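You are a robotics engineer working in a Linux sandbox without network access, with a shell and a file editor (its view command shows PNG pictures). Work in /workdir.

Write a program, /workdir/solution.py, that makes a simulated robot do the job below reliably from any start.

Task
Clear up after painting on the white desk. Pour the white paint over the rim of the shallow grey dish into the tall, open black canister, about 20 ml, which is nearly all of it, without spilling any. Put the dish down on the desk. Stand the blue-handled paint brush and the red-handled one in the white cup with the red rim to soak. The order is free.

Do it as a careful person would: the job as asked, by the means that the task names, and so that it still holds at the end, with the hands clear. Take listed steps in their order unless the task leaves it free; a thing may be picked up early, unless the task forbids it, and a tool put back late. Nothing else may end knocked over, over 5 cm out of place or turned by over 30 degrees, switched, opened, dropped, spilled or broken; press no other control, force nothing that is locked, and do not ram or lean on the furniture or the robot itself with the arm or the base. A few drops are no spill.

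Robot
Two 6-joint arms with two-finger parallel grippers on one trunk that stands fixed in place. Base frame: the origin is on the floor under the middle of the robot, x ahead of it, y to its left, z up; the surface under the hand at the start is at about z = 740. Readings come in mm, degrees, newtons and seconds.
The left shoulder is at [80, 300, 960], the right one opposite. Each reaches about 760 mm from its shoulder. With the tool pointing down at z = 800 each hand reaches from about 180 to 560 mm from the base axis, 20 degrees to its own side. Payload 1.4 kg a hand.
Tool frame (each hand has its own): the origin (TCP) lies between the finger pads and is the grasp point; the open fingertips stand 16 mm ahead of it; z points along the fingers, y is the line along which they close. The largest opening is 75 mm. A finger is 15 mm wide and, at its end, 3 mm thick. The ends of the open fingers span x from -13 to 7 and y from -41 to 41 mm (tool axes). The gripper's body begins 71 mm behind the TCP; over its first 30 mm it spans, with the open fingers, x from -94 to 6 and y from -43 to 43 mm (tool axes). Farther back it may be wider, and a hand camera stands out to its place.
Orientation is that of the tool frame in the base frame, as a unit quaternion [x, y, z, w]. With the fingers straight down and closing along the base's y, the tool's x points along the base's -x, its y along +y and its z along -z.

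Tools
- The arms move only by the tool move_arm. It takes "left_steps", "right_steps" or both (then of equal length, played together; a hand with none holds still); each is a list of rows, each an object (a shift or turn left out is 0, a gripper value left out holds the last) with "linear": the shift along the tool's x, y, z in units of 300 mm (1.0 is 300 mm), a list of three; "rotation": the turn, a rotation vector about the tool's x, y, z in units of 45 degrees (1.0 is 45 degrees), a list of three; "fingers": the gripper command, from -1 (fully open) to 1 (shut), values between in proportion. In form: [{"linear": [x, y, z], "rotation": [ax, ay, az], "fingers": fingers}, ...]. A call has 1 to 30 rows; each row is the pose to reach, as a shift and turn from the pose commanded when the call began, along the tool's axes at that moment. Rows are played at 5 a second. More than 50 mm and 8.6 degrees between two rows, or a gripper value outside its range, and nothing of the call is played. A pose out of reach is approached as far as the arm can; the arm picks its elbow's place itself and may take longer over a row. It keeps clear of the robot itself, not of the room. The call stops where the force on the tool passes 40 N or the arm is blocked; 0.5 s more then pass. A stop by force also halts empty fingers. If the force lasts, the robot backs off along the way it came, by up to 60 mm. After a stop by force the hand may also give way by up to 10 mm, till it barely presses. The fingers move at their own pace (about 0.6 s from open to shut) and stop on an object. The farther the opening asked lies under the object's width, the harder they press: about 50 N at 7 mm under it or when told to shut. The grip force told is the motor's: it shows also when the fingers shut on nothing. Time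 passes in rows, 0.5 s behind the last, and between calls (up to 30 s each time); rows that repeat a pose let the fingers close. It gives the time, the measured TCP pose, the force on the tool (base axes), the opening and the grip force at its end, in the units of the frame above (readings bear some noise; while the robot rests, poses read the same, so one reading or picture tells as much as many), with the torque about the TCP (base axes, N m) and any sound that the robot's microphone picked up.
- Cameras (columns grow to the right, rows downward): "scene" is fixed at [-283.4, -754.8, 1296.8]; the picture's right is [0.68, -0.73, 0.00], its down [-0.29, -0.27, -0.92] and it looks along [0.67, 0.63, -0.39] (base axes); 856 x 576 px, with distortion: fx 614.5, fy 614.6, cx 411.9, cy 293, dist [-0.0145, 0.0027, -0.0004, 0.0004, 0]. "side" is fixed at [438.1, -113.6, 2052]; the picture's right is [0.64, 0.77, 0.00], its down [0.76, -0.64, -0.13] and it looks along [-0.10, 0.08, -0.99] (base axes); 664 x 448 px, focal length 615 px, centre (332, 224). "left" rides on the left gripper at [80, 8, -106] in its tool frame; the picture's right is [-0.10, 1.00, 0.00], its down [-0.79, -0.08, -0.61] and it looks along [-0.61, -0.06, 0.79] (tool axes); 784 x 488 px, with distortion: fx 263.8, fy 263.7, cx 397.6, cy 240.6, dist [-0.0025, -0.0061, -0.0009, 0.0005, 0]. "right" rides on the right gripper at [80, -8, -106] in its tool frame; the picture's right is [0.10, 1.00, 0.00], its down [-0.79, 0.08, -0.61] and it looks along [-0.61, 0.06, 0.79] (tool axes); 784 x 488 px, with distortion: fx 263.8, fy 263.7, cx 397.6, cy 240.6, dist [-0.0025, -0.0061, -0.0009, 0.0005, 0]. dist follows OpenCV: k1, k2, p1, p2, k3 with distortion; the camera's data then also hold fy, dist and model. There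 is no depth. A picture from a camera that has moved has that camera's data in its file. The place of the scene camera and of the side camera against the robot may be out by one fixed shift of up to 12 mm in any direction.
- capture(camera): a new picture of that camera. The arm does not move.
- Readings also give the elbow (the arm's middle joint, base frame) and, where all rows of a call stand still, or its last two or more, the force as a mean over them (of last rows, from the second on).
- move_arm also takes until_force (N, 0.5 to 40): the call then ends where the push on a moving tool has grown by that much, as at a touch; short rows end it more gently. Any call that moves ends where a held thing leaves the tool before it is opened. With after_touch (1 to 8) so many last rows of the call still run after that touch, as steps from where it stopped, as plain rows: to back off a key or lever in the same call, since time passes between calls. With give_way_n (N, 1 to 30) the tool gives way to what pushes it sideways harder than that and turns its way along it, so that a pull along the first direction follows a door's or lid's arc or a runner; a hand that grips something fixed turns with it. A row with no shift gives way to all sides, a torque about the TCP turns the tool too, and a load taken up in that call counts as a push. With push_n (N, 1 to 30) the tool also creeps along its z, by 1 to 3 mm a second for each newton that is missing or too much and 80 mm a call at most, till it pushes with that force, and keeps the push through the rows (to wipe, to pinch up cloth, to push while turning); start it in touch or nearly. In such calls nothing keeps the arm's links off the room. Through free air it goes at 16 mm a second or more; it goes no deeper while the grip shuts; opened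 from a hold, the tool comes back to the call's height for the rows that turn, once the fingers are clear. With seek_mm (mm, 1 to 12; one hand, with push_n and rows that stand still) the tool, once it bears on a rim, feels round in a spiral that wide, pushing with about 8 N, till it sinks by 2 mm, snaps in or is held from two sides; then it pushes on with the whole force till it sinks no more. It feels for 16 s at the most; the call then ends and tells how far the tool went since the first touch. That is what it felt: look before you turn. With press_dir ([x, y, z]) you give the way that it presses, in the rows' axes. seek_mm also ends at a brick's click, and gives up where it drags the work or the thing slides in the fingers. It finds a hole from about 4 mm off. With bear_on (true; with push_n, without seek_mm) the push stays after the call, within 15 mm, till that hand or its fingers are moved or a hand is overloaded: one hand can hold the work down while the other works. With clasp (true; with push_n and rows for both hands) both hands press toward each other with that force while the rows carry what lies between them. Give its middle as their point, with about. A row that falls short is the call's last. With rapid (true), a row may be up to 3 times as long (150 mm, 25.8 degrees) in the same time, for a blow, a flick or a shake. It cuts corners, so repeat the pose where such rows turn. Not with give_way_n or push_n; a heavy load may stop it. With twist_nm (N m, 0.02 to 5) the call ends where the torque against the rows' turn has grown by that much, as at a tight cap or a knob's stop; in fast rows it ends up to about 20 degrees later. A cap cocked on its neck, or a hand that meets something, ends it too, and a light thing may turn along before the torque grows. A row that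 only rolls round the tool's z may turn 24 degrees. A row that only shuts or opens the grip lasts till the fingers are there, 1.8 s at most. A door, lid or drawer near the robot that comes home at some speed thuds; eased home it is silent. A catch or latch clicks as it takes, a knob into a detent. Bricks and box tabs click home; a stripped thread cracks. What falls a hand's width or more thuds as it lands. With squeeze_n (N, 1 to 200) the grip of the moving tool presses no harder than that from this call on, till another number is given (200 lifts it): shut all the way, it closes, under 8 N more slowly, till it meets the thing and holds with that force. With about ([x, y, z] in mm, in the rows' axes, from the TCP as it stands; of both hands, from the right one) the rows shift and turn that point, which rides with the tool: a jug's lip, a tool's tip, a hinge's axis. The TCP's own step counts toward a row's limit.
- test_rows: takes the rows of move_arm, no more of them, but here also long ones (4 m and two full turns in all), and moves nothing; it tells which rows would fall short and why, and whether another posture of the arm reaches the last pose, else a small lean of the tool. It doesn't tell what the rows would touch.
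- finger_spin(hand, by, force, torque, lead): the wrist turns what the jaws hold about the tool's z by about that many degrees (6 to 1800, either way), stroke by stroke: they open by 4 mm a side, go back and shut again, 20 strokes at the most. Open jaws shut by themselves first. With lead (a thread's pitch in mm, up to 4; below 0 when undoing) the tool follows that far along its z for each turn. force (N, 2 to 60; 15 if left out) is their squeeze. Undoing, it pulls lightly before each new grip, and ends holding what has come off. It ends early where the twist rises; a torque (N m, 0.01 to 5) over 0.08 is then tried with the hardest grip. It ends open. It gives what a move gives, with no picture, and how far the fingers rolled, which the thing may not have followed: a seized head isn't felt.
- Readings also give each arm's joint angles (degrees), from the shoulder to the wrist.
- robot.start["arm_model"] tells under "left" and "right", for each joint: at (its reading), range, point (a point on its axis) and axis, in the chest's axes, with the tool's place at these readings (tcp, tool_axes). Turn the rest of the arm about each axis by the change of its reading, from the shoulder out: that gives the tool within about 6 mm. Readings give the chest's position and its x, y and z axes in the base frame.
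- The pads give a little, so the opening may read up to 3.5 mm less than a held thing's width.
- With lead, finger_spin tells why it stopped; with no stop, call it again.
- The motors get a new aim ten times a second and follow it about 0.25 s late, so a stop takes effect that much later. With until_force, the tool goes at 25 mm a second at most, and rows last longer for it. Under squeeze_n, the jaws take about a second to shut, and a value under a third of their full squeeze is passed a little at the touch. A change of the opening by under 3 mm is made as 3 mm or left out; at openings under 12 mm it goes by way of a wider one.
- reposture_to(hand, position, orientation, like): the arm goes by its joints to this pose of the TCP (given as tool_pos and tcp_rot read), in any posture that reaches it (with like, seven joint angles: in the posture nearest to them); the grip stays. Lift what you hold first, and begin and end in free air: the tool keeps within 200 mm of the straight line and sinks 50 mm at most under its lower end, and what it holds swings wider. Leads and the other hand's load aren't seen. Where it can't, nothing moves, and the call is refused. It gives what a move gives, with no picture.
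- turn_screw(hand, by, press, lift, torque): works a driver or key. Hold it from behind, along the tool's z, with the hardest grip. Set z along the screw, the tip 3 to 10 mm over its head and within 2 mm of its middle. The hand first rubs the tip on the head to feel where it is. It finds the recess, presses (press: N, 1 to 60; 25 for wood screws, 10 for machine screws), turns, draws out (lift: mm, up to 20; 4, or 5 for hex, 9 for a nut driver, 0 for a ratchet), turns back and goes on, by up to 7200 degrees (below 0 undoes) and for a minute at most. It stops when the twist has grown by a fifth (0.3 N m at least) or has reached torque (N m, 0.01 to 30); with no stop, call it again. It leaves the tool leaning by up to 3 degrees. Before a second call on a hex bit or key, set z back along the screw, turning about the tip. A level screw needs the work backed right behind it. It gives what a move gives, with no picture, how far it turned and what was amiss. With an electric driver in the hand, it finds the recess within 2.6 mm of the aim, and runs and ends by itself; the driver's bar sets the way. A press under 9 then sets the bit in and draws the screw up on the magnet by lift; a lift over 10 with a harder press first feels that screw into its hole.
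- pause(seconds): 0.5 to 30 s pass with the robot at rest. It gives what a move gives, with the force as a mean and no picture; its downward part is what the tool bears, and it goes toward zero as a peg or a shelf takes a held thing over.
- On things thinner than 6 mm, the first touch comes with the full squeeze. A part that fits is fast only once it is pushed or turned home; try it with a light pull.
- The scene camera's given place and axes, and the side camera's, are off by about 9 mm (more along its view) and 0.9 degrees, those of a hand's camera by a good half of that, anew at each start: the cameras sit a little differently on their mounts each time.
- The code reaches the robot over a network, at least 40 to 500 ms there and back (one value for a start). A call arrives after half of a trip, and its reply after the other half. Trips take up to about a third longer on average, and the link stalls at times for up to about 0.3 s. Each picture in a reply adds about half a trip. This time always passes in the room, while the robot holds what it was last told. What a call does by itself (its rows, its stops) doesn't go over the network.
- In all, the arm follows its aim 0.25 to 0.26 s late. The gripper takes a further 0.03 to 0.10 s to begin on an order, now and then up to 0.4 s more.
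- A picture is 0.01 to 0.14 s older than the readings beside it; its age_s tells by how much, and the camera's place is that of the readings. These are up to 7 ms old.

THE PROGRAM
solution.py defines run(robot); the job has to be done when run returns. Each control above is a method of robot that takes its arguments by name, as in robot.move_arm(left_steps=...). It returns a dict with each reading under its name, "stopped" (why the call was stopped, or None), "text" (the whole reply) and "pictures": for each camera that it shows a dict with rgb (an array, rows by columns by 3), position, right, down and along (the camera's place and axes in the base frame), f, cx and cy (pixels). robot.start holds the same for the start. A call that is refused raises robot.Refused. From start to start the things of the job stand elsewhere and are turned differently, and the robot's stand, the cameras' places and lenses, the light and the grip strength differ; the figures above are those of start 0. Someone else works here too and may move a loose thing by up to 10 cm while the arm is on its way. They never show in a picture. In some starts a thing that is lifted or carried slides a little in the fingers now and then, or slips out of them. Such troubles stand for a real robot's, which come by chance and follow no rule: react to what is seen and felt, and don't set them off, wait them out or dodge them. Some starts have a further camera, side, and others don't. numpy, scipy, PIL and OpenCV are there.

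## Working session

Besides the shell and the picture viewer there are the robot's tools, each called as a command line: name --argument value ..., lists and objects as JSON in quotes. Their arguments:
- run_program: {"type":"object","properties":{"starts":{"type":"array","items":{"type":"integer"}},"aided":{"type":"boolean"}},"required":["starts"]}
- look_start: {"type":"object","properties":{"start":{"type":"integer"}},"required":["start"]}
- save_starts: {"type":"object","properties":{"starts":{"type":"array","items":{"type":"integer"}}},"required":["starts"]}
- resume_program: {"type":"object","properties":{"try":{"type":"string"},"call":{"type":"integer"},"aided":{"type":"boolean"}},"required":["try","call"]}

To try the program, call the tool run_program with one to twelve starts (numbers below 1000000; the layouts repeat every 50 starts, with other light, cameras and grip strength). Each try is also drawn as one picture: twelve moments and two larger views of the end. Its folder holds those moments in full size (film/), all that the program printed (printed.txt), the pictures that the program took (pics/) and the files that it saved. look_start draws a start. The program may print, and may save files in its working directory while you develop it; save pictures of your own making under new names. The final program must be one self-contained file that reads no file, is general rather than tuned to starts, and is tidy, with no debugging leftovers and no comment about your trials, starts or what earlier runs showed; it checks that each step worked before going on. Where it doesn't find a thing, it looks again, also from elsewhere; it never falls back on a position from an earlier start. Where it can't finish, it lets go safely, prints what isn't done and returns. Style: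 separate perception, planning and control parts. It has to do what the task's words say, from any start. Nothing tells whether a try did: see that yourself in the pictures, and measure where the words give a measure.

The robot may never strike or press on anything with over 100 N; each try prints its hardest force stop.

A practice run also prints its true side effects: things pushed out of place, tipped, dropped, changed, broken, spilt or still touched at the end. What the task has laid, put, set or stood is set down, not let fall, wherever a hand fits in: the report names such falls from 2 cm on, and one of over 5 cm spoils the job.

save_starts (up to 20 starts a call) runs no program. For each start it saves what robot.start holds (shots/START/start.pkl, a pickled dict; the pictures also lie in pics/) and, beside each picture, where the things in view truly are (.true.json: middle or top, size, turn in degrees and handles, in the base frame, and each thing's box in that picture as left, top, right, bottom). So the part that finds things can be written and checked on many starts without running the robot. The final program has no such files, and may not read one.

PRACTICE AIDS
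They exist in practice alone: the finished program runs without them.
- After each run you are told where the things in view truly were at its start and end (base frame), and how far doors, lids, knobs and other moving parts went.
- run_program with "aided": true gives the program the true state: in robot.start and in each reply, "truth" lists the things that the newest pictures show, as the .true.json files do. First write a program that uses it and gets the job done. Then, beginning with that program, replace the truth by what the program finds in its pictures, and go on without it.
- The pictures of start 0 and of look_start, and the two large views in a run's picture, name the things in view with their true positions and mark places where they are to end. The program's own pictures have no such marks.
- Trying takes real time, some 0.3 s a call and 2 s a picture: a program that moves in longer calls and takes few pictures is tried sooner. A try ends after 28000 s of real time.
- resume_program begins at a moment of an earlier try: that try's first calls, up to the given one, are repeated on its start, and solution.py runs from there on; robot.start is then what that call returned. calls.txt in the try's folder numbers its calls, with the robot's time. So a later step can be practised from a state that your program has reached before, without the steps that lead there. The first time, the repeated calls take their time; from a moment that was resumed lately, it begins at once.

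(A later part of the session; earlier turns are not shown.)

run_program --starts '[431,432,433,434,435,436,437,438,439,440,441,442]'

```text
start 431: the program ran to its end; ended at 340 s after 168 calls; force stops 0; side effects: none; picture: runs/028_start431/film.png
truly, at the start (base frame, mm): mixing dish middle [483.0, 72.0, 748.0], turned -42.0 degrees; canister middle [578.0, 247.0, 820.0], turned 65.0 degrees; white hobby desk top [510.0, 50.0, 740.0], turned -180.0 degrees; paint brush middle [451.0, -169.0, 743.0], turned 180.0 degrees; rinsing cup middle [618.0, 35.0, 783.0], turned 163.0 degrees; paint brush middle [531.0, -189.0, 743.0], turned -180.0 degrees; canister lid middle [430.0, 320.0, 751.0], turned -180.0 degrees; paper sheet middle [450.0, 508.0, 862.0], its own corners [[631.0, 525.0, 862.0], [374.0, 673.0, 861.0], [269.0, 491.0, 859.0], [526.0, 344.0, 851.0]], 100% lying open; soda bottle middle [545.0, -465.0, 852.0], turned -165.0 degrees; lid middle [545.0, -465.0, 959.0], turned -165.0 degrees; bag clip middle [587.0, -340.0, 749.0], turned 165.0 degrees; bag clip jaw middle [585.0, -352.0, 749.0], turned to -0.0 degrees (shut 0.0, open 32.0); shoe box lid middle [504.0, 524.0, 861.0], turned to -0.0 degrees (shut 0.0, open 125.0); shoe box middle [504.0, 524.0, 799.0], turned -180.0 degrees; paper note middle [664.0, -287.0, 741.0], its own corners [[707.0, -242.0, 740.0], [608.0, -259.0, 740.0], [621.0, -333.0, 740.0], [720.0, -315.0, 740.0]], 100% lying open; model tower middle [670.0, -400.0, 759.0], turned -180.0 degrees
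truly, at the end (base frame, mm): mixing dish middle [485.0, 70.0, 748.0], turned -52.0 degrees; canister middle [578.0, 247.0, 820.0], turned 65.0 degrees; white hobby desk top [510.0, 50.0, 740.0], turned -180.0 degrees; paint brush middle [639.0, 48.0, 817.0], turned 140.0 degrees; rinsing cup middle [618.0, 35.0, 783.0], turned 163.0 degrees; paint brush middle [635.0, 54.0, 818.0], turned 170.0 degrees; lid middle [545.0, -465.0, 959.0], turned -165.0 degrees; paper sheet middle [450.0, 508.0, 862.0], its own corners [[631.0, 525.0, 862.0], [374.0, 673.0, 861.0], [269.0, 491.0, 859.0], [526.0, 344.0, 851.0]], 100% lying open; canister lid middle [430.0, 320.0, 751.0], turned -180.0 degrees; shoe box lid middle [504.0, 524.0, 861.0], turned to -0.0 degrees (shut 0.0, open 125.0); soda bottle middle [545.0, -465.0, 852.0], turned -165.0 degrees; shoe box middle [504.0, 524.0, 799.0], turned -180.0 degrees; bag clip jaw middle [585.0, -352.0, 749.0], turned to -0.0 degrees (shut 0.0, open 32.0); bag clip middle [587.0, -340.0, 749.0], turned 165.0 degrees; glue cap middle [656.0, -100.0, 928.0], turned -162.0 degrees; printer nozzle heat knob middle [628.0, -535.0, 791.0], turned to 0.0 degrees (shut 0.0, open 280.0)
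truly, parts that move: bag clip jaw turns from 0 (shut) to 32 (open) degrees: -0 at the start, -0 to -0 on the way, -0 at the end; shoe box lid turns from 0 (shut) to 125 (open) degrees: -0 at the start, -0 to -0 on the way, -0 at the end; printer nozzle heat knob turns from 0 (shut) to 280 (open) degrees: 0 at the start, 0 to 0 on the way, 0 at the end; printer power switch turns from 0 (shut) to 44 (open) degrees: -0 at the start, -0 to -0 on the way, -0 at the end

start 432: the program ran to its end; ended at 319 s after 172 calls; force stops 0; side effects: none; picture: runs/028_start432/film.png
truly, at the start (base frame, mm): mixing dish middle [501.0, 32.0, 748.0], turned 14.0 degrees; canister middle [608.0, 240.0, 820.0], turned 94.0 degrees; white hobby desk top [510.0, 0.0, 740.0], turned -180.0 degrees; paint brush middle [451.0, -219.0, 743.0], turned 180.0 degrees; rinsing cup middle [622.0, 88.0, 783.0], turned 82.0 degrees; paint brush middle [531.0, -239.0, 743.0], turned -180.0 degrees; canister lid middle [430.0, 270.0, 751.0], turned -180.0 degrees; paper sheet middle [450.0, 458.0, 862.0], its own corners [[631.0, 475.0, 862.0], [374.0, 623.0, 861.0], [269.0, 441.0, 859.0], [526.0, 294.0, 851.0]], 100% lying open; shoe box lid middle [504.0, 474.0, 861.0], turned to -0.0 degrees (shut 0.0, open 125.0); shoe box middle [504.0, 474.0, 799.0], turned -180.0 degrees; bag clip middle [587.0, -390.0, 749.0], turned 165.0 degrees; bag clip jaw middle [585.0, -402.0, 749.0], turned to -0.0 degrees (shut 0.0, open 32.0); soda bottle middle [545.0, -515.0, 852.0], turned -165.0 degrees; lid middle [545.0, -515.0, 959.0], turned -165.0 degrees; glue cap middle [656.0, -150.0, 928.0], turned -162.0 degrees; paper note middle [664.0, -337.0, 741.0],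 its own corners [[707.0, -292.0, 740.0], [608.0, -309.0, 740.0], [621.0, -383.0, 740.0], [720.0, -365.0, 740.0]], 100% lying open
truly, at the end (base frame, mm): mixing dish middle [502.0, 31.0, 748.0], turned 20.0 degrees; canister middle [608.0, 240.0, 820.0], turned 94.0 degrees; white hobby desk top [510.0, 0.0, 740.0], turned -180.0 degrees; paint brush middle [625.0, 113.0, 817.0], turned 56.0 degrees; rinsing cup middle [622.0, 88.0, 783.0], turned 82.0 degrees; paint brush middle [645.0, 102.0, 819.0], turned 154.0 degrees; paper sheet middle [450.0, 458.0, 862.0], its own corners [[631.0, 475.0, 862.0], [374.0, 623.0, 861.0], [269.0, 441.0, 859.0], [526.0, 294.0, 851.0]], 100% lying open; shoe box lid middle [504.0, 474.0, 861.0], turned to -0.0 degrees (shut 0.0, open 125.0); lid middle [545.0, -515.0, 959.0], turned -165.0 degrees; canister lid middle [430.0, 270.0, 751.0], turned -180.0 degrees; shoe box middle [504.0, 474.0, 799.0], turned -180.0 degrees; soda bottle middle [545.0, -515.0, 852.0], turned -165.0 degrees; bag clip middle [587.0, -390.0, 749.0], turned 165.0 degrees; bag clip jaw middle [585.0, -402.0, 749.0], turned to -0.0 degrees (shut 0.0, open 32.0); glue cap middle [656.0, -150.0, 928.0], turned -162.0 degrees; glue bottle middle [656.0, -150.0, 826.0], turned -162.0 degrees
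truly, parts that move: shoe box lid turns from 0 (shut) to 125 (open) degrees: -0 at the start, -0 to -0 on the way, -0 at the end; bag clip jaw turns from 0 (shut) to 32 (open) degrees: -0 at the start, -0 to -0 on the way, -0 at the end; printer nozzle heat knob turns from 0 (shut) to 280 (open) degrees: 0 at the start, 0 to 0 on the way, 0 at the end

start 433: the program ran to its end; ended at 313 s after 168 calls; force stops 0; side effects: none; picture: runs/028_start433/film.png
truly, at the start (base frame, mm): mixing dish middle [478.0, -25.0, 748.0], turned 178.0 degrees; canister middle [500.0, 180.0, 820.0], turned 180.0 degrees; white hobby desk top [460.0, -50.0, 740.0], turned -180.0 degrees; paint brush middle [401.0, -269.0, 743.0], turned 180.0 degrees; rinsing cup middle [607.0, 75.0, 783.0], turned 70.0 degrees; paint brush middle [481.0, -289.0, 743.0], turned -180.0 degrees; paper sheet middle [400.0, 408.0, 862.0], its own corners [[581.0, 425.0, 862.0], [324.0, 573.0, 861.0], [219.0, 391.0, 859.0], [476.0, 244.0, 851.0]], 100% lying open; shoe box lid middle [454.0, 424.0, 861.0], turned to -0.0 degrees (shut 0.0, open 125.0); canister lid middle [380.0, 220.0, 751.0], turned -180.0 degrees; shoe box middle [454.0, 424.0, 799.0], turned -180.0 degrees; glue cap middle [606.0, -200.0, 928.0], turned -162.0 degrees; glue bottle middle [606.0, -200.0, 826.0], turned -162.0 degrees; bag clip middle [537.0, -440.0, 749.0], turned 165.0 degrees; bag clip jaw middle [535.0, -452.0, 749.0], turned to -0.0 degrees (shut 0.0, open 32.0); paper note middle [614.0, -387.0, 741.0], its own corners [[657.0, -342.0, 740.0], [558.0, -359.0, 740.0], [571.0, -433.0, 740.0], [670.0, -415.0, 740.0]], 100% lying open; soda bottle middle [495.0, -565.0, 852.0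], turned -165.0 degrees
truly, at the end (base frame, mm): mixing dish middle [479.0, -26.0, 748.0], turned 171.0 degrees; canister middle [500.0, 180.0, 820.0], turned 180.0 degrees; white hobby desk top [460.0, -50.0, 740.0], turned -180.0 degrees; paint brush middle [629.0, 85.0, 817.0], turned 136.0 degrees; rinsing cup middle [607.0, 75.0, 783.0], turned 70.0 degrees; paint brush middle [625.0, 92.0, 818.0], turned -173.0 degrees; paper sheet middle [400.0, 408.0, 862.0], its own corners [[581.0, 425.0, 862.0], [324.0, 573.0, 861.0], [219.0, 391.0, 859.0], [476.0, 244.0, 851.0]], 100% lying open; shoe box lid middle [454.0, 424.0, 861.0], turned to -0.0 degrees (shut 0.0, open 125.0); lid middle [495.0, -565.0, 959.0], turned -165.0 degrees; shoe box middle [454.0, 424.0, 799.0], turned -180.0 degrees; canister lid middle [380.0, 220.0, 751.0], turned -180.0 degrees; glue cap middle [606.0, -200.0, 928.0], turned -162.0 degrees; soda bottle middle [495.0, -565.0, 852.0], turned -165.0 degrees; bag clip middle [537.0, -440.0, 749.0], turned 165.0 degrees; bag clip jaw middle [535.0, -452.0, 749.0], turned to -0.0 degrees (shut 0.0, open 32.0); glue bottle middle [606.0, -200.0, 826.0], turned -162.0 degrees
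truly, parts that move: shoe box lid turns from 0 (shut) to 125 (open) degrees: -0 at the start, -0 to -0 on the way, -0 at the end; bag clip jaw turns from 0 (shut) to 32 (open) degrees: -0 at the start, -0 to -0 on the way, -0 at the end

start 434: the program ran to its end; ended at 283 s after 167 calls; force stops 0; side effects: none; picture: runs/028_start434/film.png
truly, at the start (base frame, mm): mixing dish middle [543.0, -27.0, 748.0], turned 88.0 degrees; canister middle [662.0, 157.0, 820.0], turned -26.0 degrees; white hobby desk top [560.0, 0.0, 740.0], turned -180.0 degrees; paint brush middle [501.0, -219.0, 743.0], turned 180.0 degrees; rinsing cup middle [663.0, -45.0, 783.0], turned -152.0 degrees; paint brush middle [581.0, -239.0, 743.0], turned -180.0 degrees; canister lid middle [480.0, 270.0, 751.0], turned -180.0 degrees; paper sheet middle [500.0, 458.0, 862.0], its own corners [[681.0, 475.0, 862.0], [424.0, 623.0, 861.0], [319.0, 441.0, 859.0], [576.0, 294.0, 851.0]], 100% lying open; shoe box lid middle [554.0, 474.0, 861.0], turned to -0.0 degrees (shut 0.0, open 125.0); shoe box middle [554.0, 474.0, 799.0], turned -180.0 degrees; bag clip middle [637.0, -390.0, 749.0], turned 165.0 degrees; bag clip jaw middle [635.0, -402.0, 749.0], turned to -0.0 degrees (shut 0.0, open 32.0); soda bottle middle [595.0, -515.0, 852.0], turned -165.0 degrees; lid middle [595.0, -515.0, 959.0], turned -165.0 degrees; glue cap middle [706.0, -150.0, 928.0], turned -162.0 degrees; paper note middle [714.0, -337.0, 741.0], its own corners [[757.0, -292.0, 740.0], [658.0, -309.0, 740.0], [671.0, -383.0, 740.0], [770.0, -365.0, 740.0]], 100% lying open
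truly, at the end (base frame, mm): mixing dish middle [545.0, -31.0, 748.0], turned 82.0 degrees; canister middle [662.0, 157.0, 820.0], turned -26.0 degrees; white hobby desk top [560.0, 0.0, 740.0], turned -180.0 degrees; paint brush middle [679.0, -27.0, 817.0], turned 132.0 degrees; rinsing cup middle [663.0, -45.0, 783.0], turned -152.0 degrees; paint brush middle [674.0, -22.0, 818.0], turned -179.0 degrees; paper sheet middle [500.0, 458.0, 862.0], its own corners [[681.0, 475.0, 862.0], [424.0, 623.0, 861.0], [319.0, 441.0, 859.0], [576.0, 294.0, 851.0]], 100% lying open; shoe box lid middle [554.0, 474.0, 861.0], turned to -0.0 degrees (shut 0.0, open 125.0); canister lid middle [480.0, 270.0, 751.0], turned -180.0 degrees; lid middle [595.0, -515.0, 959.0], turned -165.0 degrees; shoe box middle [554.0, 474.0, 799.0], turned -180.0 degrees; soda bottle middle [595.0, -515.0, 852.0], turned -165.0 degrees; bag clip jaw middle [635.0, -402.0, 749.0], turned to -0.0 degrees (shut 0.0, open 32.0); bag clip middle [637.0, -390.0, 749.0], turned 165.0 degrees; glue cap middle [706.0, -150.0, 928.0], turned -162.0 degrees
truly, parts that move: shoe box lid turns from 0 (shut) to 125 (open) degrees: -0 at the start, -0 to -0 on the way, -0 at the end; bag clip jaw turns from 0 (shut) to 32 (open) degrees: -0 at the start, -0 to -0 on the way, -0 at the end; printer nozzle heat knob turns from 0 (shut) to 280 (open) degrees: 0 at the start, 0 to 0 on the way, 0 at the end; printer power switch turns from 0 (shut) to 44 (open) degrees: -0 at the start, -0 to -0 on the way, -0 at the end

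start 435: the program ran to its end; ended at 291 s after 174 calls; force stops 0; side effects: none; picture: runs/028_start435/film.png
truly, at the start (base frame, mm): mixing dish middle [522.0, 44.0, 748.0], turned -143.0 degrees; canister middle [605.0, 197.0, 820.0], turned -163.0 degrees; white hobby desk top [510.0, 50.0, 740.0], turned -180.0 degrees; paint brush middle [451.0, -169.0, 743.0], turned 180.0 degrees; rinsing cup middle [660.0, 82.0, 783.0], turned -87.0 degrees; paint brush middle [531.0, -189.0, 743.0], turned -180.0 degrees; canister lid middle [430.0, 320.0, 751.0], turned -180.0 degrees; paper sheet middle [450.0, 508.0, 862.0], its own corners [[631.0, 525.0, 862.0], [374.0, 673.0, 861.0], [269.0, 491.0, 859.0], [526.0, 344.0, 851.0]], 100% lying open; soda bottle middle [545.0, -465.0, 852.0], turned -165.0 degrees; lid middle [545.0, -465.0, 959.0], turned -165.0 degrees; bag clip jaw middle [585.0, -352.0, 749.0], turned to -0.0 degrees (shut 0.0, open 32.0); bag clip middle [587.0, -340.0, 749.0], turned 165.0 degrees; shoe box lid middle [504.0, 524.0, 861.0], turned to -0.0 degrees (shut 0.0, open 125.0); shoe box middle [504.0, 524.0, 799.0], turned -180.0 degrees; paper note middle [664.0, -287.0, 741.0], its own corners [[707.0, -242.0, 740.0], [608.0, -259.0, 740.0], [621.0, -333.0, 740.0], [720.0, -315.0, 740.0]], 100% lying open; model tower middle [670.0, -400.0, 759.0], turned -180.0 degrees
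truly, at the end (base frame, mm): mixing dish middle [523.0, 46.0, 748.0], turned -113.0 degrees; canister middle [605.0, 197.0, 820.0], turned -163.0 degrees; white hobby desk top [510.0, 50.0, 740.0], turned -180.0 degrees; paint brush middle [671.0, 60.0, 817.0], turned 90.0 degrees; rinsing cup middle [660.0, 82.0, 783.0], turned -87.0 degrees; paint brush middle [646.0, 103.0, 817.0], turned -170.0 degrees; lid middle [545.0, -465.0, 959.0], turned -165.0 degrees; paper sheet middle [450.0, 508.0, 862.0], its own corners [[631.0, 525.0, 862.0], [374.0, 673.0, 861.0], [269.0, 491.0, 859.0], [526.0, 344.0, 851.0]], 100% lying open; canister lid middle [430.0, 320.0, 751.0], turned -180.0 degrees; shoe box lid middle [504.0, 524.0, 861.0], turned to -0.0 degrees (shut 0.0, open 125.0); soda bottle middle [545.0, -465.0, 852.0], turned -165.0 degrees; shoe box middle [504.0, 524.0, 799.0], turned -180.0 degrees; bag clip jaw middle [585.0, -352.0, 749.0], turned to -0.0 degrees (shut 0.0, open 32.0); bag clip middle [587.0, -340.0, 749.0], turned 165.0 degrees; glue cap middle [656.0, -100.0, 928.0], turned -162.0 degrees; printer nozzle heat knob middle [628.0, -535.0, 791.0], turned to 0.0 degrees (shut 0.0, open 280.0)
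truly, parts that move: bag clip jaw turns from 0 (shut) to 32 (open) degrees: -0 at the start, -0 to -0 on the way, -0 at the end; shoe box lid turns from 0 (shut) to 125 (open) degrees: -0 at the start, -0 to -0 on the way, -0 at the end; printer nozzle heat knob turns from 0 (shut) to 280 (open) degrees: 0 at the start, 0 to 0 on the way, 0 at the end; printer power switch turns from 0 (shut) to 44 (open) degrees: -0 at the start, -0 to -0 on the way, -0 at the end

start 436: the program ran to its end; ended at 328 s after 166 calls; force stops 0; side effects: none; picture: runs/028_start436/film.png
truly, at the start (base frame, mm): mixing dish middle [436.0, 84.0, 748.0], turned -123.0 degrees; canister middle [636.0, 213.0, 820.0], turned -56.0 degrees; white hobby desk top [510.0, 50.0, 740.0], turned -180.0 degrees; paint brush middle [451.0, -169.0, 743.0], turned 180.0 degrees; rinsing cup middle [575.0, 92.0, 783.0], turned -96.0 degrees; paint brush middle [531.0, -189.0, 743.0], turned -180.0 degrees; canister lid middle [430.0, 320.0, 751.0], turned -180.0 degrees; paper sheet middle [450.0, 508.0, 862.0], its own corners [[631.0, 525.0, 862.0], [374.0, 673.0, 861.0], [269.0, 491.0, 859.0], [526.0, 344.0, 851.0]], 100% lying open; soda bottle middle [545.0, -465.0, 852.0], turned -165.0 degrees; lid middle [545.0, -465.0, 959.0], turned -165.0 degrees; bag clip jaw middle [585.0, -352.0, 749.0], turned to -0.0 degrees (shut 0.0, open 32.0); bag clip middle [587.0, -340.0, 749.0], turned 165.0 degrees; shoe box lid middle [504.0, 524.0, 861.0], turned to -0.0 degrees (shut 0.0, open 125.0); shoe box middle [504.0, 524.0, 799.0], turned -180.0 degrees; paper note middle [664.0, -287.0, 741.0], its own corners [[707.0, -242.0, 740.0], [608.0, -259.0,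 740.0], [621.0, -333.0, 740.0], [720.0, -315.0, 740.0]], 100% lying open; model tower middle [670.0, -400.0, 759.0], turned -180.0 degrees
truly, at the end (base frame, mm): mixing dish middle [437.0, 82.0, 748.0], turned -135.0 degrees; canister middle [636.0, 213.0, 820.0], turned -56.0 degrees; white hobby desk top [510.0, 50.0, 740.0], turned -180.0 degrees; paint brush middle [596.0, 105.0, 817.0], turned -160.0 degrees; rinsing cup middle [575.0, 92.0, 783.0], turned -96.0 degrees; paint brush middle [600.0, 98.0, 818.0], turned 71.0 degrees; lid middle [545.0, -465.0, 959.0], turned -165.0 degrees; paper sheet middle [450.0, 508.0, 862.0], its own corners [[631.0, 525.0, 862.0], [374.0, 673.0, 861.0], [269.0, 491.0, 859.0], [526.0, 344.0, 851.0]], 100% lying open; canister lid middle [430.0, 320.0, 751.0], turned -180.0 degrees; shoe box lid middle [504.0, 524.0, 861.0], turned to -0.0 degrees (shut 0.0, open 125.0); soda bottle middle [545.0, -465.0, 852.0], turned -165.0 degrees; shoe box middle [504.0, 524.0, 799.0], turned -180.0 degrees; bag clip jaw middle [585.0, -352.0, 749.0], turned to -0.0 degrees (shut 0.0, open 32.0); bag clip middle [587.0, -340.0, 749.0], turned 165.0 degrees; glue cap middle [656.0, -100.0, 928.0], turned -162.0 degrees; printer nozzle heat knob middle [628.0, -535.0, 791.0], turned to 0.0 degrees (shut 0.0, open 280.0)
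truly, parts that move: bag clip jaw turns from 0 (shut) to 32 (open) degrees: -0 at the start, -0 to -0 on the way, -0 at the end; shoe box lid turns from 0 (shut) to 125 (open) degrees: -0 at the start, -0 to -0 on the way, -0 at the end; printer nozzle heat knob turns from 0 (shut) to 280 (open) degrees: 0 at the start, 0 to 0 on the way, 0 at the end; printer power switch turns from 0 (shut) to 44 (open) degrees: -0 at the start, -0 to -0 on the way, -0 at the end

start 437: the program ran to its end; ended at 289 s after 169 calls; force stops 0; side effects: none; picture: runs/028_start437/film.png
truly, at the start (base frame, mm): mixing dish middle [515.0, 23.0, 748.0], turned 91.0 degrees; canister middle [604.0, 156.0, 820.0], turned 136.0 degrees; white hobby desk top [510.0, 0.0, 740.0], turned -180.0 degrees; paint brush middle [451.0, -219.0, 743.0], turned 180.0 degrees; rinsing cup middle [634.0, -5.0, 783.0], turned -150.0 degrees; paint brush middle [531.0, -239.0, 743.0], turned -180.0 degrees; canister lid middle [430.0, 270.0, 751.0], turned -180.0 degrees; paper sheet middle [450.0, 458.0, 862.0], its own corners [[631.0, 475.0, 862.0], [374.0, 623.0, 861.0], [269.0, 441.0, 859.0], [526.0, 294.0, 851.0]], 100% lying open; shoe box lid middle [504.0, 474.0, 861.0], turned to -0.0 degrees (shut 0.0, open 125.0); shoe box middle [504.0, 474.0, 799.0], turned -180.0 degrees; bag clip middle [587.0, -390.0, 749.0], turned 165.0 degrees; bag clip jaw middle [585.0, -402.0, 749.0], turned to -0.0 degrees (shut 0.0, open 32.0); soda bottle middle [545.0, -515.0, 852.0], turned -165.0 degrees; lid middle [545.0, -515.0, 959.0], turned -165.0 degrees; glue cap middle [656.0, -150.0, 928.0], turned -162.0 degrees; paper note middle [664.0, -337.0, 741.0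], its own corners [[707.0, -292.0, 740.0], [608.0, -309.0, 740.0], [621.0, -383.0, 740.0], [720.0, -365.0, 740.0]], 100% lying open
truly, at the end (base frame, mm): mixing dish middle [518.0, 24.0, 748.0], turned 98.0 degrees; canister middle [604.0, 156.0, 820.0], turned 136.0 degrees; white hobby desk top [510.0, 0.0, 740.0], turned -180.0 degrees; paint brush middle [658.0, 1.0, 817.0], turned -84.0 degrees; rinsing cup middle [634.0, -5.0, 783.0], turned -150.0 degrees; paint brush middle [655.0, 8.0, 817.0], turned -126.0 degrees; paper sheet middle [450.0, 458.0, 862.0], its own corners [[631.0, 475.0, 862.0], [374.0, 623.0, 861.0], [269.0, 441.0, 859.0], [526.0, 294.0, 851.0]], 100% lying open; shoe box lid middle [504.0, 474.0, 861.0], turned to -0.0 degrees (shut 0.0, open 125.0); lid middle [545.0, -515.0, 959.0], turned -165.0 degrees; canister lid middle [430.0, 270.0, 751.0], turned -180.0 degrees; shoe box middle [504.0, 474.0, 799.0], turned -180.0 degrees; soda bottle middle [545.0, -515.0, 852.0], turned -165.0 degrees; bag clip middle [587.0, -390.0, 749.0], turned 165.0 degrees; bag clip jaw middle [585.0, -402.0, 749.0], turned to -0.0 degrees (shut 0.0, open 32.0); glue cap middle [656.0, -150.0, 928.0], turned -162.0 degrees; glue bottle middle [656.0, -150.0, 826.0], turned -162.0 degrees
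truly, parts that move: shoe box lid turns from 0 (shut) to 125 (open) degrees: -0 at the start, -0 to -0 on the way, -0 at the end; bag clip jaw turns from 0 (shut) to 32 (open) degrees: -0 at the start, -0 to -0 on the way, -0 at the end; printer nozzle heat knob turns from 0 (shut) to 280 (open) degrees: 0 at the start, 0 to 0 on the way, 0 at the end; printer power switch turns from 0 (shut) to 44 (open) degrees: -0 at the start, -0 to -0 on the way, -0 at the end

start 438: the program ran to its end; ended at 439 s after 215 calls; force stops 0; side effects: spilled 5 ml or g; spilled 5 ml, and the words allow no drop; grey dish was dropped, not set down; something was spilt; picture: runs/028_start438/film.png
truly, at the start (base frame, mm): mixing dish middle [525.0, 60.0, 748.0], turned 177.0 degrees; canister middle [680.0, 286.0, 820.0], turned 173.0 degrees; white hobby desk top [560.0, 50.0, 740.0], turned -180.0 degrees; paint brush middle [501.0, -169.0, 743.0], turned 180.0 degrees; rinsing cup middle [656.0, 94.0, 783.0], turned 165.0 degrees; paint brush middle [581.0, -189.0, 743.0], turned -180.0 degrees; canister lid middle [480.0, 320.0, 751.0], turned -180.0 degrees; paper sheet middle [500.0, 508.0, 862.0], its own corners [[681.0, 525.0, 862.0], [424.0, 673.0, 861.0], [319.0, 491.0, 859.0], [576.0, 344.0, 851.0]], 100% lying open; soda bottle middle [595.0, -465.0, 852.0], turned -165.0 degrees; lid middle [595.0, -465.0, 959.0], turned -165.0 degrees; shoe box lid middle [554.0, 524.0, 861.0], turned to -0.0 degrees (shut 0.0, open 125.0); bag clip jaw middle [635.0, -352.0, 749.0], turned to -0.0 degrees (shut 0.0, open 32.0); bag clip middle [637.0, -340.0, 749.0], turned 165.0 degrees; shoe box middle [554.0, 524.0, 799.0], turned -180.0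 degrees; paper note middle [714.0, -287.0, 741.0], its own corners [[757.0, -242.0, 740.0], [658.0, -259.0, 740.0], [671.0, -333.0, 740.0], [770.0, -315.0, 740.0]], 100% lying open; model tower middle [720.0, -400.0, 759.0], turned -180.0 degrees
truly, at the end (base frame, mm): mixing dish middle [552.0, 115.0, 748.0], turned -168.0 degrees; canister middle [680.0, 286.0, 820.0], turned 173.0 degrees; white hobby desk top [560.0, 50.0, 740.0], turned -180.0 degrees; paint brush middle [673.0, 112.0, 817.0], turned 14.0 degrees; rinsing cup middle [656.0, 94.0, 783.0], turned 165.0 degrees; paint brush middle [678.0, 107.0, 818.0], turned -169.0 degrees; paper sheet middle [500.0, 508.0, 862.0], its own corners [[681.0, 525.0, 862.0], [424.0, 673.0, 861.0], [319.0, 491.0, 859.0], [576.0, 344.0, 851.0]], 100% lying open; lid middle [595.0, -465.0, 959.0], turned -165.0 degrees; canister lid middle [480.0, 320.0, 751.0], turned -180.0 degrees; shoe box lid middle [554.0, 524.0, 861.0], turned to -0.0 degrees (shut 0.0, open 125.0); soda bottle middle [595.0, -465.0, 852.0], turned -165.0 degrees; shoe box middle [554.0, 524.0, 799.0], turned -180.0 degrees; bag clip jaw middle [635.0, -352.0, 749.0], turned to -0.0 degrees (shut 0.0, open 32.0); bag clip middle [637.0, -340.0, 749.0], turned 165.0 degrees; glue cap middle [706.0, -100.0, 928.0], turned -162.0 degrees; pliers middle [599.0, -602.0, 746.0], turned 170.0 degrees
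truly, parts that move: shoe box lid turns from 0 (shut) to 125 (open) degrees: -0 at the start, -0 to -0 on the way, -0 at the end; bag clip jaw turns from 0 (shut) to 32 (open) degrees: -0 at the start, -0 to -0 on the way, -0 at the end; printer nozzle heat knob turns from 0 (shut) to 280 (open) degrees: 0 at the start, 0 to 0 on the way, 0 at the end

start 439: the program ran to its end; ended at 319 s after 170 calls; force stops 0; side effects: none; picture: runs/028_start439/film.png
truly, at the start (base frame, mm): mixing dish middle [595.0, 91.0, 748.0], turned -96.0 degrees; canister middle [680.0, 212.0, 820.0], turned -86.0 degrees; white hobby desk top [560.0, 0.0, 740.0], turned -180.0 degrees; paint brush middle [501.0, -219.0, 743.0], turned 180.0 degrees; rinsing cup middle [662.0, -38.0, 783.0], turned 96.0 degrees; paint brush middle [581.0, -239.0, 743.0], turned -180.0 degrees; canister lid middle [480.0, 270.0, 751.0], turned -180.0 degrees; paper sheet middle [500.0, 458.0, 862.0], its own corners [[681.0, 475.0, 862.0], [424.0, 623.0, 861.0], [319.0, 441.0, 859.0], [576.0, 294.0, 851.0]], 100% lying open; shoe box lid middle [554.0, 474.0, 861.0], turned to -0.0 degrees (shut 0.0, open 125.0); shoe box middle [554.0, 474.0, 799.0], turned -180.0 degrees; bag clip middle [637.0, -390.0, 749.0], turned 165.0 degrees; bag clip jaw middle [635.0, -402.0, 749.0], turned to -0.0 degrees (shut 0.0, open 32.0); soda bottle middle [595.0, -515.0, 852.0], turned -165.0 degrees; lid middle [595.0, -515.0, 959.0], turned -165.0 degrees; glue cap middle [706.0, -150.0, 928.0], turned -162.0 degrees; glue bottle middle [706.0, -150.0, 826.0], turned -162.0 degrees
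truly, at the end (base frame, mm): mixing dish middle [596.0, 89.0, 748.0], turned -88.0 degrees; canister middle [680.0, 212.0, 820.0], turned -86.0 degrees; white hobby desk top [560.0, 0.0, 740.0], turned -180.0 degrees; paint brush middle [685.0, -30.0, 817.0], turned 174.0 degrees; rinsing cup middle [662.0, -38.0, 783.0], turned 97.0 degrees; paint brush middle [687.0, -39.0, 818.0], turned 151.0 degrees; paper sheet middle [500.0, 458.0, 862.0], its own corners [[681.0, 475.0, 862.0], [424.0, 623.0, 861.0], [319.0, 441.0, 859.0], [576.0, 294.0, 851.0]], 100% lying open; shoe box lid middle [554.0, 474.0, 861.0], turned to -0.0 degrees (shut 0.0, open 125.0); canister lid middle [480.0, 270.0, 751.0], turned -180.0 degrees; lid middle [595.0, -515.0, 959.0], turned -165.0 degrees; shoe box middle [554.0, 474.0, 799.0], turned -180.0 degrees; soda bottle middle [595.0, -515.0, 852.0], turned -165.0 degrees; bag clip jaw middle [635.0, -402.0, 749.0], turned to -0.0 degrees (shut 0.0, open 32.0); bag clip middle [637.0, -390.0, 749.0], turned 165.0 degrees; glue cap middle [706.0, -150.0, 928.0], turned -162.0 degrees
truly, parts that move: shoe box lid turns from 0 (shut) to 125 (open) degrees: -0 at the start, -0 to -0 on the way, -0 at the end; bag clip jaw turns from 0 (shut) to 32 (open) degrees: -0 at the start, -0 to -0 on the way, -0 at the end; printer nozzle heat knob turns from 0 (shut) to 280 (open) degrees: 0 at the start, 0 to 0 on the way, 0 at the end

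start 440: the program ran to its end; ended at 268 s after 159 calls; force stops 0; side effects: none; picture: runs/028_start440/film.png
truly, at the start (base frame, mm): mixing dish middle [558.0, 34.0, 748.0], turned -79.0 degrees; canister middle [534.0, 159.0, 820.0], turned 0.0 degrees; white hobby desk top [610.0, 0.0, 740.0], turned -180.0 degrees; paint brush middle [551.0, -219.0, 743.0], turned 180.0 degrees; rinsing cup middle [734.0, 46.0, 783.0], turned 105.0 degrees; paint brush middle [631.0, -239.0, 743.0], turned -180.0 degrees; canister lid middle [530.0, 270.0, 751.0], turned -180.0 degrees; paper sheet middle [550.0, 458.0, 862.0], its own corners [[731.0, 475.0, 862.0], [474.0, 623.0, 861.0], [369.0, 441.0, 859.0], [626.0, 294.0, 851.0]], 100% lying open; shoe box lid middle [604.0, 474.0, 861.0], turned to -0.0 degrees (shut 0.0, open 125.0); shoe box middle [604.0, 474.0, 799.0], turned -180.0 degrees; soda bottle middle [645.0, -515.0, 852.0], turned -165.0 degrees; bag clip middle [687.0, -390.0, 749.0], turned 165.0 degrees; bag clip jaw middle [685.0, -402.0, 749.0], turned to -0.0 degrees (shut 0.0, open 32.0); lid middle [645.0, -515.0, 959.0], turned -165.0 degrees; glue cap middle [756.0, -150.0, 928.0], turned -162.0 degrees; glue bottle middle [756.0, -150.0, 826.0], turned -162.0 degrees
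truly, at the end (base frame, mm): mixing dish middle [562.0, 34.0, 748.0], turned -81.0 degrees; canister middle [534.0, 159.0, 820.0], turned 0.0 degrees; white hobby desk top [610.0, 0.0, 740.0], turned -180.0 degrees; paint brush middle [723.0, 68.0, 817.0], turned -177.0 degrees; rinsing cup middle [734.0, 46.0, 783.0], turned 105.0 degrees; paint brush middle [745.0, 23.0, 818.0], turned 180.0 degrees; paper sheet middle [550.0, 458.0, 862.0], its own corners [[731.0, 475.0, 862.0], [474.0, 623.0, 861.0], [369.0, 441.0, 859.0], [626.0, 294.0, 851.0]], 100% lying open; canister lid middle [530.0, 270.0, 751.0], turned -180.0 degrees; shoe box lid middle [604.0, 474.0, 861.0], turned to -0.0 degrees (shut 0.0, open 125.0); lid middle [645.0, -515.0, 959.0], turned -165.0 degrees; shoe box middle [604.0, 474.0, 799.0], turned -180.0 degrees; soda bottle middle [645.0, -515.0, 852.0], turned -165.0 degrees; bag clip jaw middle [685.0, -402.0, 749.0], turned to -0.0 degrees (shut 0.0, open 32.0); bag clip middle [687.0, -390.0, 749.0], turned 165.0 degrees
truly, parts that move: shoe box lid turns from 0 (shut) to 125 (open) degrees: -0 at the start, -0 to -0 on the way, -0 at the end; bag clip jaw turns from 0 (shut) to 32 (open) degrees: -0 at the start, -0 to -0 on the way, -0 at the end

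start 441: the program ran to its end; ended at 282 s after 164 calls; force stops 0; side effects: none; picture: runs/028_start441/film.png
truly, at the start (base frame, mm): mixing dish middle [377.0, 34.0, 748.0], turned 168.0 degrees; canister middle [509.0, 104.0, 820.0], turned 12.0 degrees; white hobby desk top [460.0, -50.0, 740.0], turned -180.0 degrees; paint brush middle [401.0, -269.0, 743.0], turned 180.0 degrees; rinsing cup middle [550.0, -50.0, 783.0], turned 105.0 degrees; paint brush middle [481.0, -289.0, 743.0], turned -180.0 degrees; paper sheet middle [400.0, 408.0, 862.0], its own corners [[581.0, 425.0, 862.0], [324.0, 573.0, 861.0], [219.0, 391.0, 859.0], [476.0, 244.0, 851.0]], 100% lying open; shoe box lid middle [454.0, 424.0, 861.0], turned to -0.0 degrees (shut 0.0, open 125.0); canister lid middle [380.0, 220.0, 751.0], turned -180.0 degrees; shoe box middle [454.0, 424.0, 799.0], turned -180.0 degrees; glue cap middle [606.0, -200.0, 928.0], turned -162.0 degrees; bag clip middle [537.0, -440.0, 749.0], turned 165.0 degrees; glue bottle middle [606.0, -200.0, 826.0], turned -162.0 degrees; bag clip jaw middle [535.0, -452.0, 749.0], turned to -0.0 degrees (shut 0.0, open 32.0); paper note middle [614.0, -387.0, 741.0], its own corners [[657.0, -342.0, 740.0], [558.0, -359.0, 740.0], [571.0, -433.0, 740.0], [670.0, -415.0, 740.0]], 100% lying open; soda bottle middle [495.0, -565.0, 852.0], turned -165.0 degrees
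truly, at the end (base frame, mm): mixing dish middle [380.0, 33.0, 748.0], turned 171.0 degrees; canister middle [509.0, 104.0, 820.0], turned 12.0 degrees; white hobby desk top [460.0, -50.0, 740.0], turned -180.0 degrees; paint brush middle [572.0, -39.0, 817.0], turned 137.0 degrees; rinsing cup middle [550.0, -50.0, 783.0], turned 105.0 degrees; paint brush middle [575.0, -46.0, 818.0], turned 142.0 degrees; paper sheet middle [400.0, 408.0, 862.0], its own corners [[581.0, 425.0, 862.0], [324.0, 573.0, 861.0], [219.0, 391.0, 859.0], [476.0, 244.0, 851.0]], 100% lying open; shoe box lid middle [454.0, 424.0, 861.0], turned to -0.0 degrees (shut 0.0, open 125.0); lid middle [495.0, -565.0, 959.0], turned -165.0 degrees; shoe box middle [454.0, 424.0, 799.0], turned -180.0 degrees; canister lid middle [380.0, 220.0, 751.0], turned -180.0 degrees; glue cap middle [606.0, -200.0, 928.0], turned -162.0 degrees; soda bottle middle [495.0, -565.0, 852.0], turned -165.0 degrees; bag clip middle [537.0, -440.0, 749.0], turned 165.0 degrees; bag clip jaw middle [535.0, -452.0, 749.0], turned to -0.0 degrees (shut 0.0, open 32.0); glue bottle middle [606.0, -200.0, 826.0], turned -162.0 degrees
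truly, parts that move: shoe box lid turns from 0 (shut) to 125 (open) degrees: -0 at the start, -0 to -0 on the way, -0 at the end; bag clip jaw turns from 0 (shut) to 32 (open) degrees: -0 at the start, -0 to -0 on the way, -0 at the end

start 442: the program ran to its end; ended at 298 s after 163 calls; force stops 0; side effects: none; picture: runs/028_start442/film.png
truly, at the start (base frame, mm): mixing dish middle [582.0, -41.0, 748.0], turned -76.0 degrees; canister middle [683.0, 222.0, 820.0], turned -13.0 degrees; white hobby desk top [560.0, 0.0, 740.0], turned -180.0 degrees; paint brush middle [501.0, -219.0, 743.0], turned 180.0 degrees; rinsing cup middle [634.0, 90.0, 783.0], turned -116.0 degrees; paint brush middle [581.0, -239.0, 743.0], turned -180.0 degrees; canister lid middle [480.0, 270.0, 751.0], turned -180.0 degrees; paper sheet middle [500.0, 458.0, 862.0], its own corners [[681.0, 475.0, 862.0], [424.0, 623.0, 861.0], [319.0, 441.0, 859.0], [576.0, 294.0, 851.0]], 100% lying open; shoe box lid middle [554.0, 474.0, 861.0], turned to -0.0 degrees (shut 0.0, open 125.0); shoe box middle [554.0, 474.0, 799.0], turned -180.0 degrees; bag clip middle [637.0, -390.0, 749.0], turned 165.0 degrees; bag clip jaw middle [635.0, -402.0, 749.0], turned to -0.0 degrees (shut 0.0, open 32.0); soda bottle middle [595.0, -515.0, 852.0], turned -165.0 degrees; lid middle [595.0, -515.0, 959.0], turned -165.0 degrees; glue cap middle [706.0, -150.0, 928.0], turned -162.0 degrees; paper note middle [714.0, -337.0, 741.0], its own corners [[757.0, -292.0, 740.0], [658.0, -309.0, 740.0], [671.0, -383.0, 740.0], [770.0, -365.0, 740.0]], 100% lying open
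truly, at the end (base frame, mm): mixing dish middle [585.0, -43.0, 748.0], turned -68.0 degrees; canister middle [683.0, 222.0, 820.0], turned -13.0 degrees; white hobby desk top [560.0, 0.0, 740.0], turned -180.0 degrees; paint brush middle [644.0, 113.0, 817.0], turned 138.0 degrees; rinsing cup middle [634.0, 90.0, 783.0], turned -116.0 degrees; paint brush middle [650.0, 109.0, 818.0], turned 25.0 degrees; paper sheet middle [500.0, 458.0, 862.0], its own corners [[681.0, 475.0, 862.0], [424.0, 623.0, 861.0], [319.0, 441.0, 859.0], [576.0, 294.0, 851.0]], 100% lying open; shoe box lid middle [554.0, 474.0, 861.0], turned to -0.0 degrees (shut 0.0, open 125.0); canister lid middle [480.0, 270.0, 751.0], turned -180.0 degrees; lid middle [595.0, -515.0, 959.0], turned -165.0 degrees; shoe box middle [554.0, 474.0, 799.0], turned -180.0 degrees; soda bottle middle [595.0, -515.0, 852.0], turned -165.0 degrees; bag clip jaw middle [635.0, -402.0, 749.0], turned to -0.0 degrees (shut 0.0, open 32.0); bag clip middle [637.0, -390.0, 749.0], turned 165.0 degrees; glue cap middle [706.0, -150.0, 928.0], turned -162.0 degrees
truly, parts that move: shoe box lid turns from 0 (shut) to 125 (open) degrees: -0 at the start, -0 to -0 on the way, -0 at the end; bag clip jaw turns from 0 (shut) to 32 (open) degrees: -0 at the start, -0 to -0 on the way, -0 at the end; printer nozzle heat knob turns from 0 (shut) to 280 (open) degrees: 0 at the start, 0 to 0 on the way, 0 at the end; printer power switch turns from 0 (shut) to 44 (open) degrees: -0 at the start, -0 to -0 on the way, -0 at the end
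```

View /workdir/runs/028_start438/film.png

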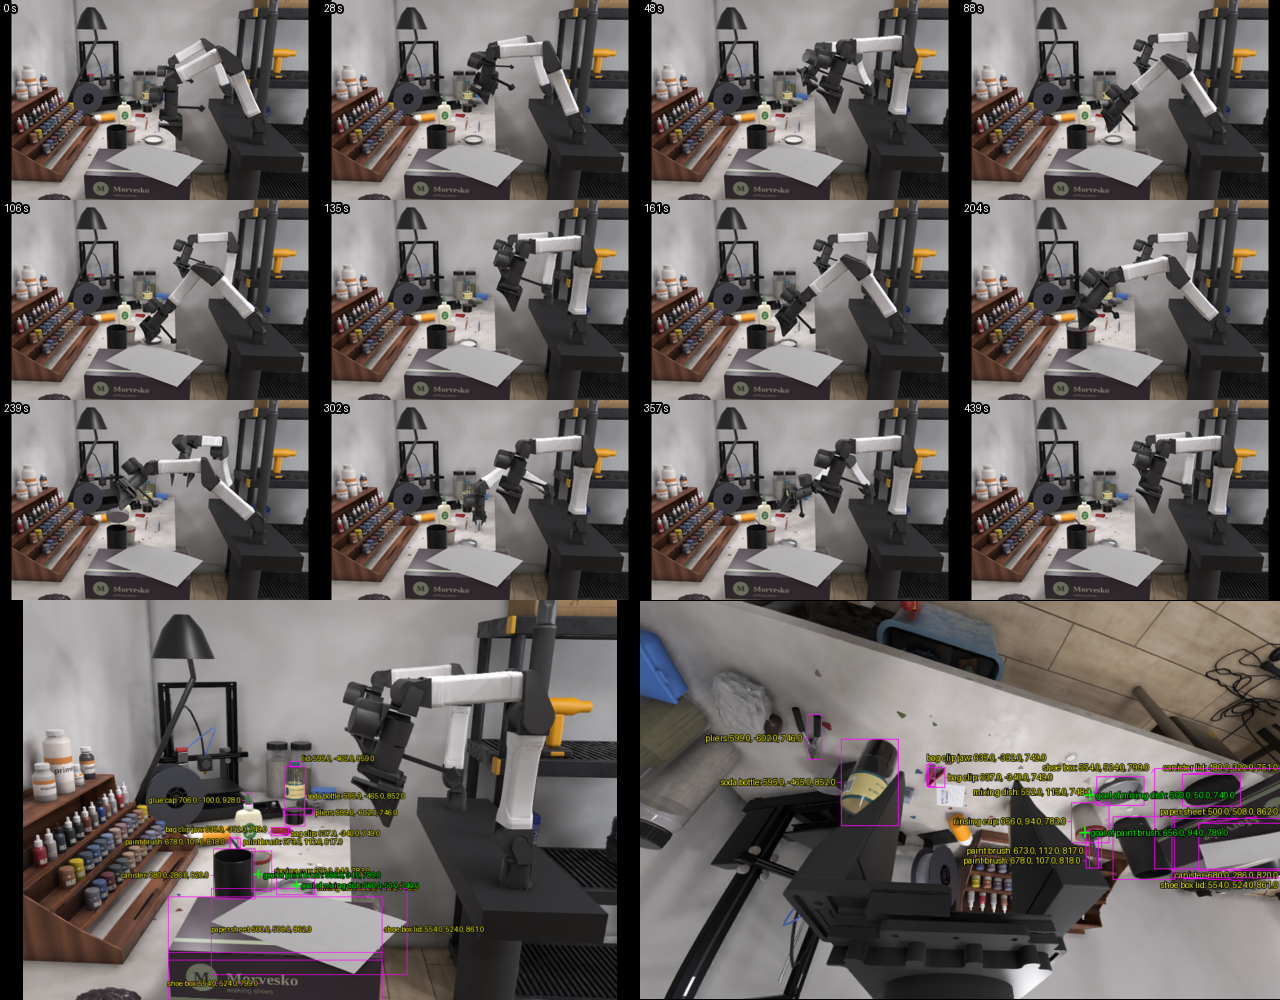

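```bash
cd /workdir; for s in 431 432 433 434 435 436 437 438 439 440 441 442; do echo "$s: $(cat runs/028_start$s/printed.txt | head -3)"; done; ls runs/028_start438 runs/028_start438/pics | head -90; head -70 runs/028_start438/calls.txt | cut -c1-220
```

```text
431: 
432: 
433: 
434: 
435: 
436: 
437: 
438: 
439: 
440: 
441: 
442: 
runs/028_start438:
calls.txt
film
film.png
pics
printed.txt
solution.py

runs/028_start438/pics:
000_left.json
000_left.png
000_right.json
000_right.png
000_scene.json
000_scene.png
000_side.json
000_side.png
005_left.json
005_left.png
007_left.json
007_left.png
010_left.json
010_left.png
012_left.json
012_left.png
015_left.json
015_left.png
017_left.json
017_left.png
020_left.json
020_left.png
022_left.json
022_left.png
026_right.json
026_right.png
029_right.json
029_right.png
031_right.json
031_right.png
034_right.json
034_right.png
036_right.json
036_right.png
039_right.json
039_right.png
041_right.json
041_right.png
044_right.json
044_right.png
049_right.json
049_right.png
050_left.json
050_left.png
053_left.json
053_left.png
059_left.json
059_left.png
071_left.json
071_left.png
073_left.json
073_left.png
080_left.json
080_left.png
085_left.json
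085_left.png
087_left.json
087_left.png
090_left.json
090_left.png
095_right.json
095_right.png
096_left.json
096_left.png
099_left.json
099_left.png
104_left.json
104_left.png
115_left.json
115_left.png
118_left.json
118_left.png
120_left.json
120_left.png
122_left.json
122_left.png
125_left.json
125_left.png
127_right.json
127_right.png
129_left.json
1 1.8 s move_arm
2 3.8 s move_arm
3 5.7 s move_arm
4 6.2 s capture
5 8.8 s move_arm
6 9.2 s capture
7 12.2 s move_arm
8 12.6 s capture
9 16.1 s move_arm
10 16.6 s capture
11 19.7 s move_arm
12 20.1 s capture
13 23.9 s move_arm
14 24.4 s capture
15 28.2 s move_arm
16 28.7 s capture
17 31.5 s move_arm
18 31.9 s capture
19 35.5 s move_arm
20 37.5 s move_arm
21 38.0 s capture
22 40.6 s move_arm
23 41.0 s capture
24 44.0 s move_arm
25 44.5 s capture
26 48.0 s move_arm
27 48.4 s capture
28 51.5 s move_arm
29 52.0 s capture
30 55.9 s move_arm
31 56.4 s capture
32 60.4 s move_arm
33 60.8 s capture
34 63.6 s move_arm
35 64.2 s capture
36 68.0 s move_arm
37 80.3 s move_arm
38 82.6 s move_arm
39 83.0 s capture
40 83.7 s capture
41 88.1 s move_arm
42 88.6 s capture
43 92.6 s move_arm
44 94.1 s move_arm
45 95.4 s move_arm
46 96.8 s move_arm
47 97.2 s capture
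48 100.2 s move_arm
49 101.7 s move_arm
50 103.0 s move_arm
51 104.4 s move_arm
52 105.8 s move_arm
53 107.3 s move_arm
54 109.0 s move_arm
55 112.1 s move_arm
56 112.6 s capture
57 117.0 s move_arm
58 117.5 s capture
59 120.4 s move_arm
60 122.1 s move_arm
61 125.2 s move_arm
62 127.5 s move_arm
63 127.9 s capture
64 135.1 s move_arm
65 137.1 s move_arm
66 138.8 s move_arm
67 139.3 s capture
68 141.9 s move_arm
69 142.3 s capture
70 145.3 s move_arm
```

```bash
cd /workdir && python3 - <<'E'
from PIL import Image, ImageDraw
import glob
fs=['053_left','059_left','071_left','073_left','080_left','085_left']
ims=[Image.open(f'runs/028_start438/pics/{f}.png').convert('RGB') for f in fs]
W,H=ims[0].size
o=Image.new('RGB',(W*2,H*3))
for i,(f,im) in enumerate(zip(fs,ims)):
    ImageDraw.Draw(im).text((5,5),f,fill=(255,255,0))
    o.paste(im,((i%2)*W,(i//2)*H))
o.save('dev/v438.png')
E
cat runs/028_start438/pics/071_left.json; echo; cat runs/028_start438/pics/073_left.json; echo;  cat runs/028_start438/pics/059_left.json; sed -n 1,330p src/60_control.py
```

```text
{"position": [428.7, 172.6, 811.7], "right": [0.5191, 0.8543, -0.0267], "down": [0.2048, -0.0941, 0.9742], "along": [0.8298, -0.5112, -0.2239], "f": 263.8, "cx": 397.6, "cy": 240.6, "fy": 263.7, "dist": [-0.0025, -0.0061, -0.0009, 0.0005, 0], "model": "radial", "age_s": 0.021}
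{"position": [426.3, 173.5, 916.4], "right": [0.5173, 0.8553, -0.0293], "down": [0.2331, -0.1078, 0.9664], "along": [0.8234, -0.5068, -0.2551], "f": 263.8, "cx": 397.6, "cy": 240.6, "fy": 263.7, "dist": [-0.0025, -0.0061, -0.0009, 0.0005, 0], "model": "radial", "age_s": 0.016}
{"position": [427.5, 172.5, 816.0], "right": [0.517, 0.8556, -0.0233], "down": [0.1994, -0.0939, 0.9754], "along": [0.8324, -0.5089, -0.2192], "f": 263.8, "cx": 397.6, "cy": 240.6, "fy": 263.7, "dist": [-0.0025, -0.0061, -0.0009, 0.0005, 0], "model": "radial", "age_s": 0.044}# ======================================================================================
# Control
# ======================================================================================

BRISK = (36.0, 7.0)      # top speeds, in mm and degrees a row
STEADY = (16.0, 3.5)
GENTLE = (7.0, 2.0)


class Arm:
    """One arm with its camera. Poses that go in and come out are true ones, not readings."""

    def __init__(self, robot, side):
        self.robot, self.side = robot, side
        self.outward = 1.0 if side == "left" else -1.0
        self.reading = robot.start
        self.kinematics = Kinematics(robot.start["arm_model"][side], np.array(robot.start["chest position"]))
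        self.mount = inverse(self.read_pose) @ Picture.stated_pose(robot.start["pictures"][side])
        self.aim = self.read_pose

    @property
    def read_pose(self):
        return pose(Rotation.from_quat(self.reading[self.side + "_tcp_rot"]).as_matrix(),
                    self.reading[self.side + "_tool_pos"])

    @property
    def pose(self):
        return self.kinematics.true_pose(self.read_pose)

    @property
    def opening(self):
        return self.reading[self.side + "_width"]

    @property
    def holding(self):
        return 0.6 < self.opening < 14 and self.reading[self.side + "_finger_force"] > 8

    @property
    def body(self):
        return arm_spheres(self.kinematics, self.pose[None], self.opening)[0]

    def play(self, aims, opening=None, **options):
        """Plays one call of rows through these read poses; tells why it stopped, or None."""
        fingers = {} if opening is None else {"fingers": 1 - 2 * opening / FULL_OPENING}
        rows = [{"linear": (step[:3, 3] / 300).tolist(), "rotation": (rotation_vector(step[:3, :3]) / 45).tolist(),
                 **fingers} for step in inverse(self.aim) @ np.array(aims)]
        self.reading = self.robot.move_arm(**{self.side + "_steps": rows}, **options)
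        stopped = self.reading["stopped"] or next(
            (str(note) for name, note in self.reading.items() if "out of reach" in name), None)
        self.aim = self.read_pose if stopped else aims[-1]
        return stopped

    def glide(self, aims, pace, **options):
        """Goes through read poses, easing in and out; tells why it stopped, or None."""
        aims = [self.aim, *aims]
        costs = [max(np.divide(distance_between(a, b), pace)) for a, b in zip(aims[:-1], aims[1:])]
        progress = np.r_[0, np.cumsum(np.maximum(costs, 1e-6))]
        calls = int(np.ceil(progress[-1] / 19))
        count = int(np.ceil(1.5 * progress[-1] / calls))
        shares = np.arange(1, count + 1) / count
        shares -= 0.5 * np.sin(2 * np.pi * shares) / (2 * np.pi)
        for call in range(calls):
            places = np.interp((call + shares) / calls * progress[-1], progress, np.arange(len(aims)))
            legs = np.minimum(places.astype(int), len(aims) - 2)
            rows = [blend(aims[leg], aims[leg + 1], [place - leg])[0] for leg, place in zip(legs, places)]
            stopped = self.play(rows + rows[-1:], **options)
            if stopped:
                return stopped
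        return None

    def follow(self, path, pace=BRISK, **options):
        """Follows a path through free air."""
        stopped = self.glide(self.kinematics.read_pose(np.array(path)), pace, **options)
        if stopped:
            raise Trouble(f"the {self.side} arm was stopped ({stopped})")

    def step_to(self, goal, pace=GENTLE, **options):
        """Makes a short move that keeps the aim's present lead over the lagging arm."""
        lead = inverse(self.read_pose) @ self.aim
        return self.glide([self.kinematics.read_pose(goal) @ lead], pace, **options)

    def settle(self, goal, tolerance=1.2, tries=3):
        """Takes up what friction leaves between the hand and its goal."""
        for _ in range(tries):
            shift, angle = distance_between(self.pose, goal)
            if (shift < tolerance and angle < tolerance) or self.step_to(goal):
                return

    def land(self, goal):
        """Comes down to about this pose, and on in small steps till something bears the hand."""
        for _ in range(8):
            over, lead = self.pose[2, 3] - goal[2, 3], self.read_pose[2, 3] - self.aim[2, 3]
            if lead > (10 if over < 3 else 16) or self.step_to(shifted(goal, min(over - 3.5, 0) * UP)):
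                return

    def set_fingers(self, opening, **options):
        self.play([self.aim] * 3, opening, **options)

    def rest(self, seconds):
        self.reading = self.robot.pause(seconds=seconds)

    def look(self):
        data = self.robot.capture(camera=self.side)["pictures"][self.side]
        return Picture(data, self.kinematics, self.mount, self.opening)
```

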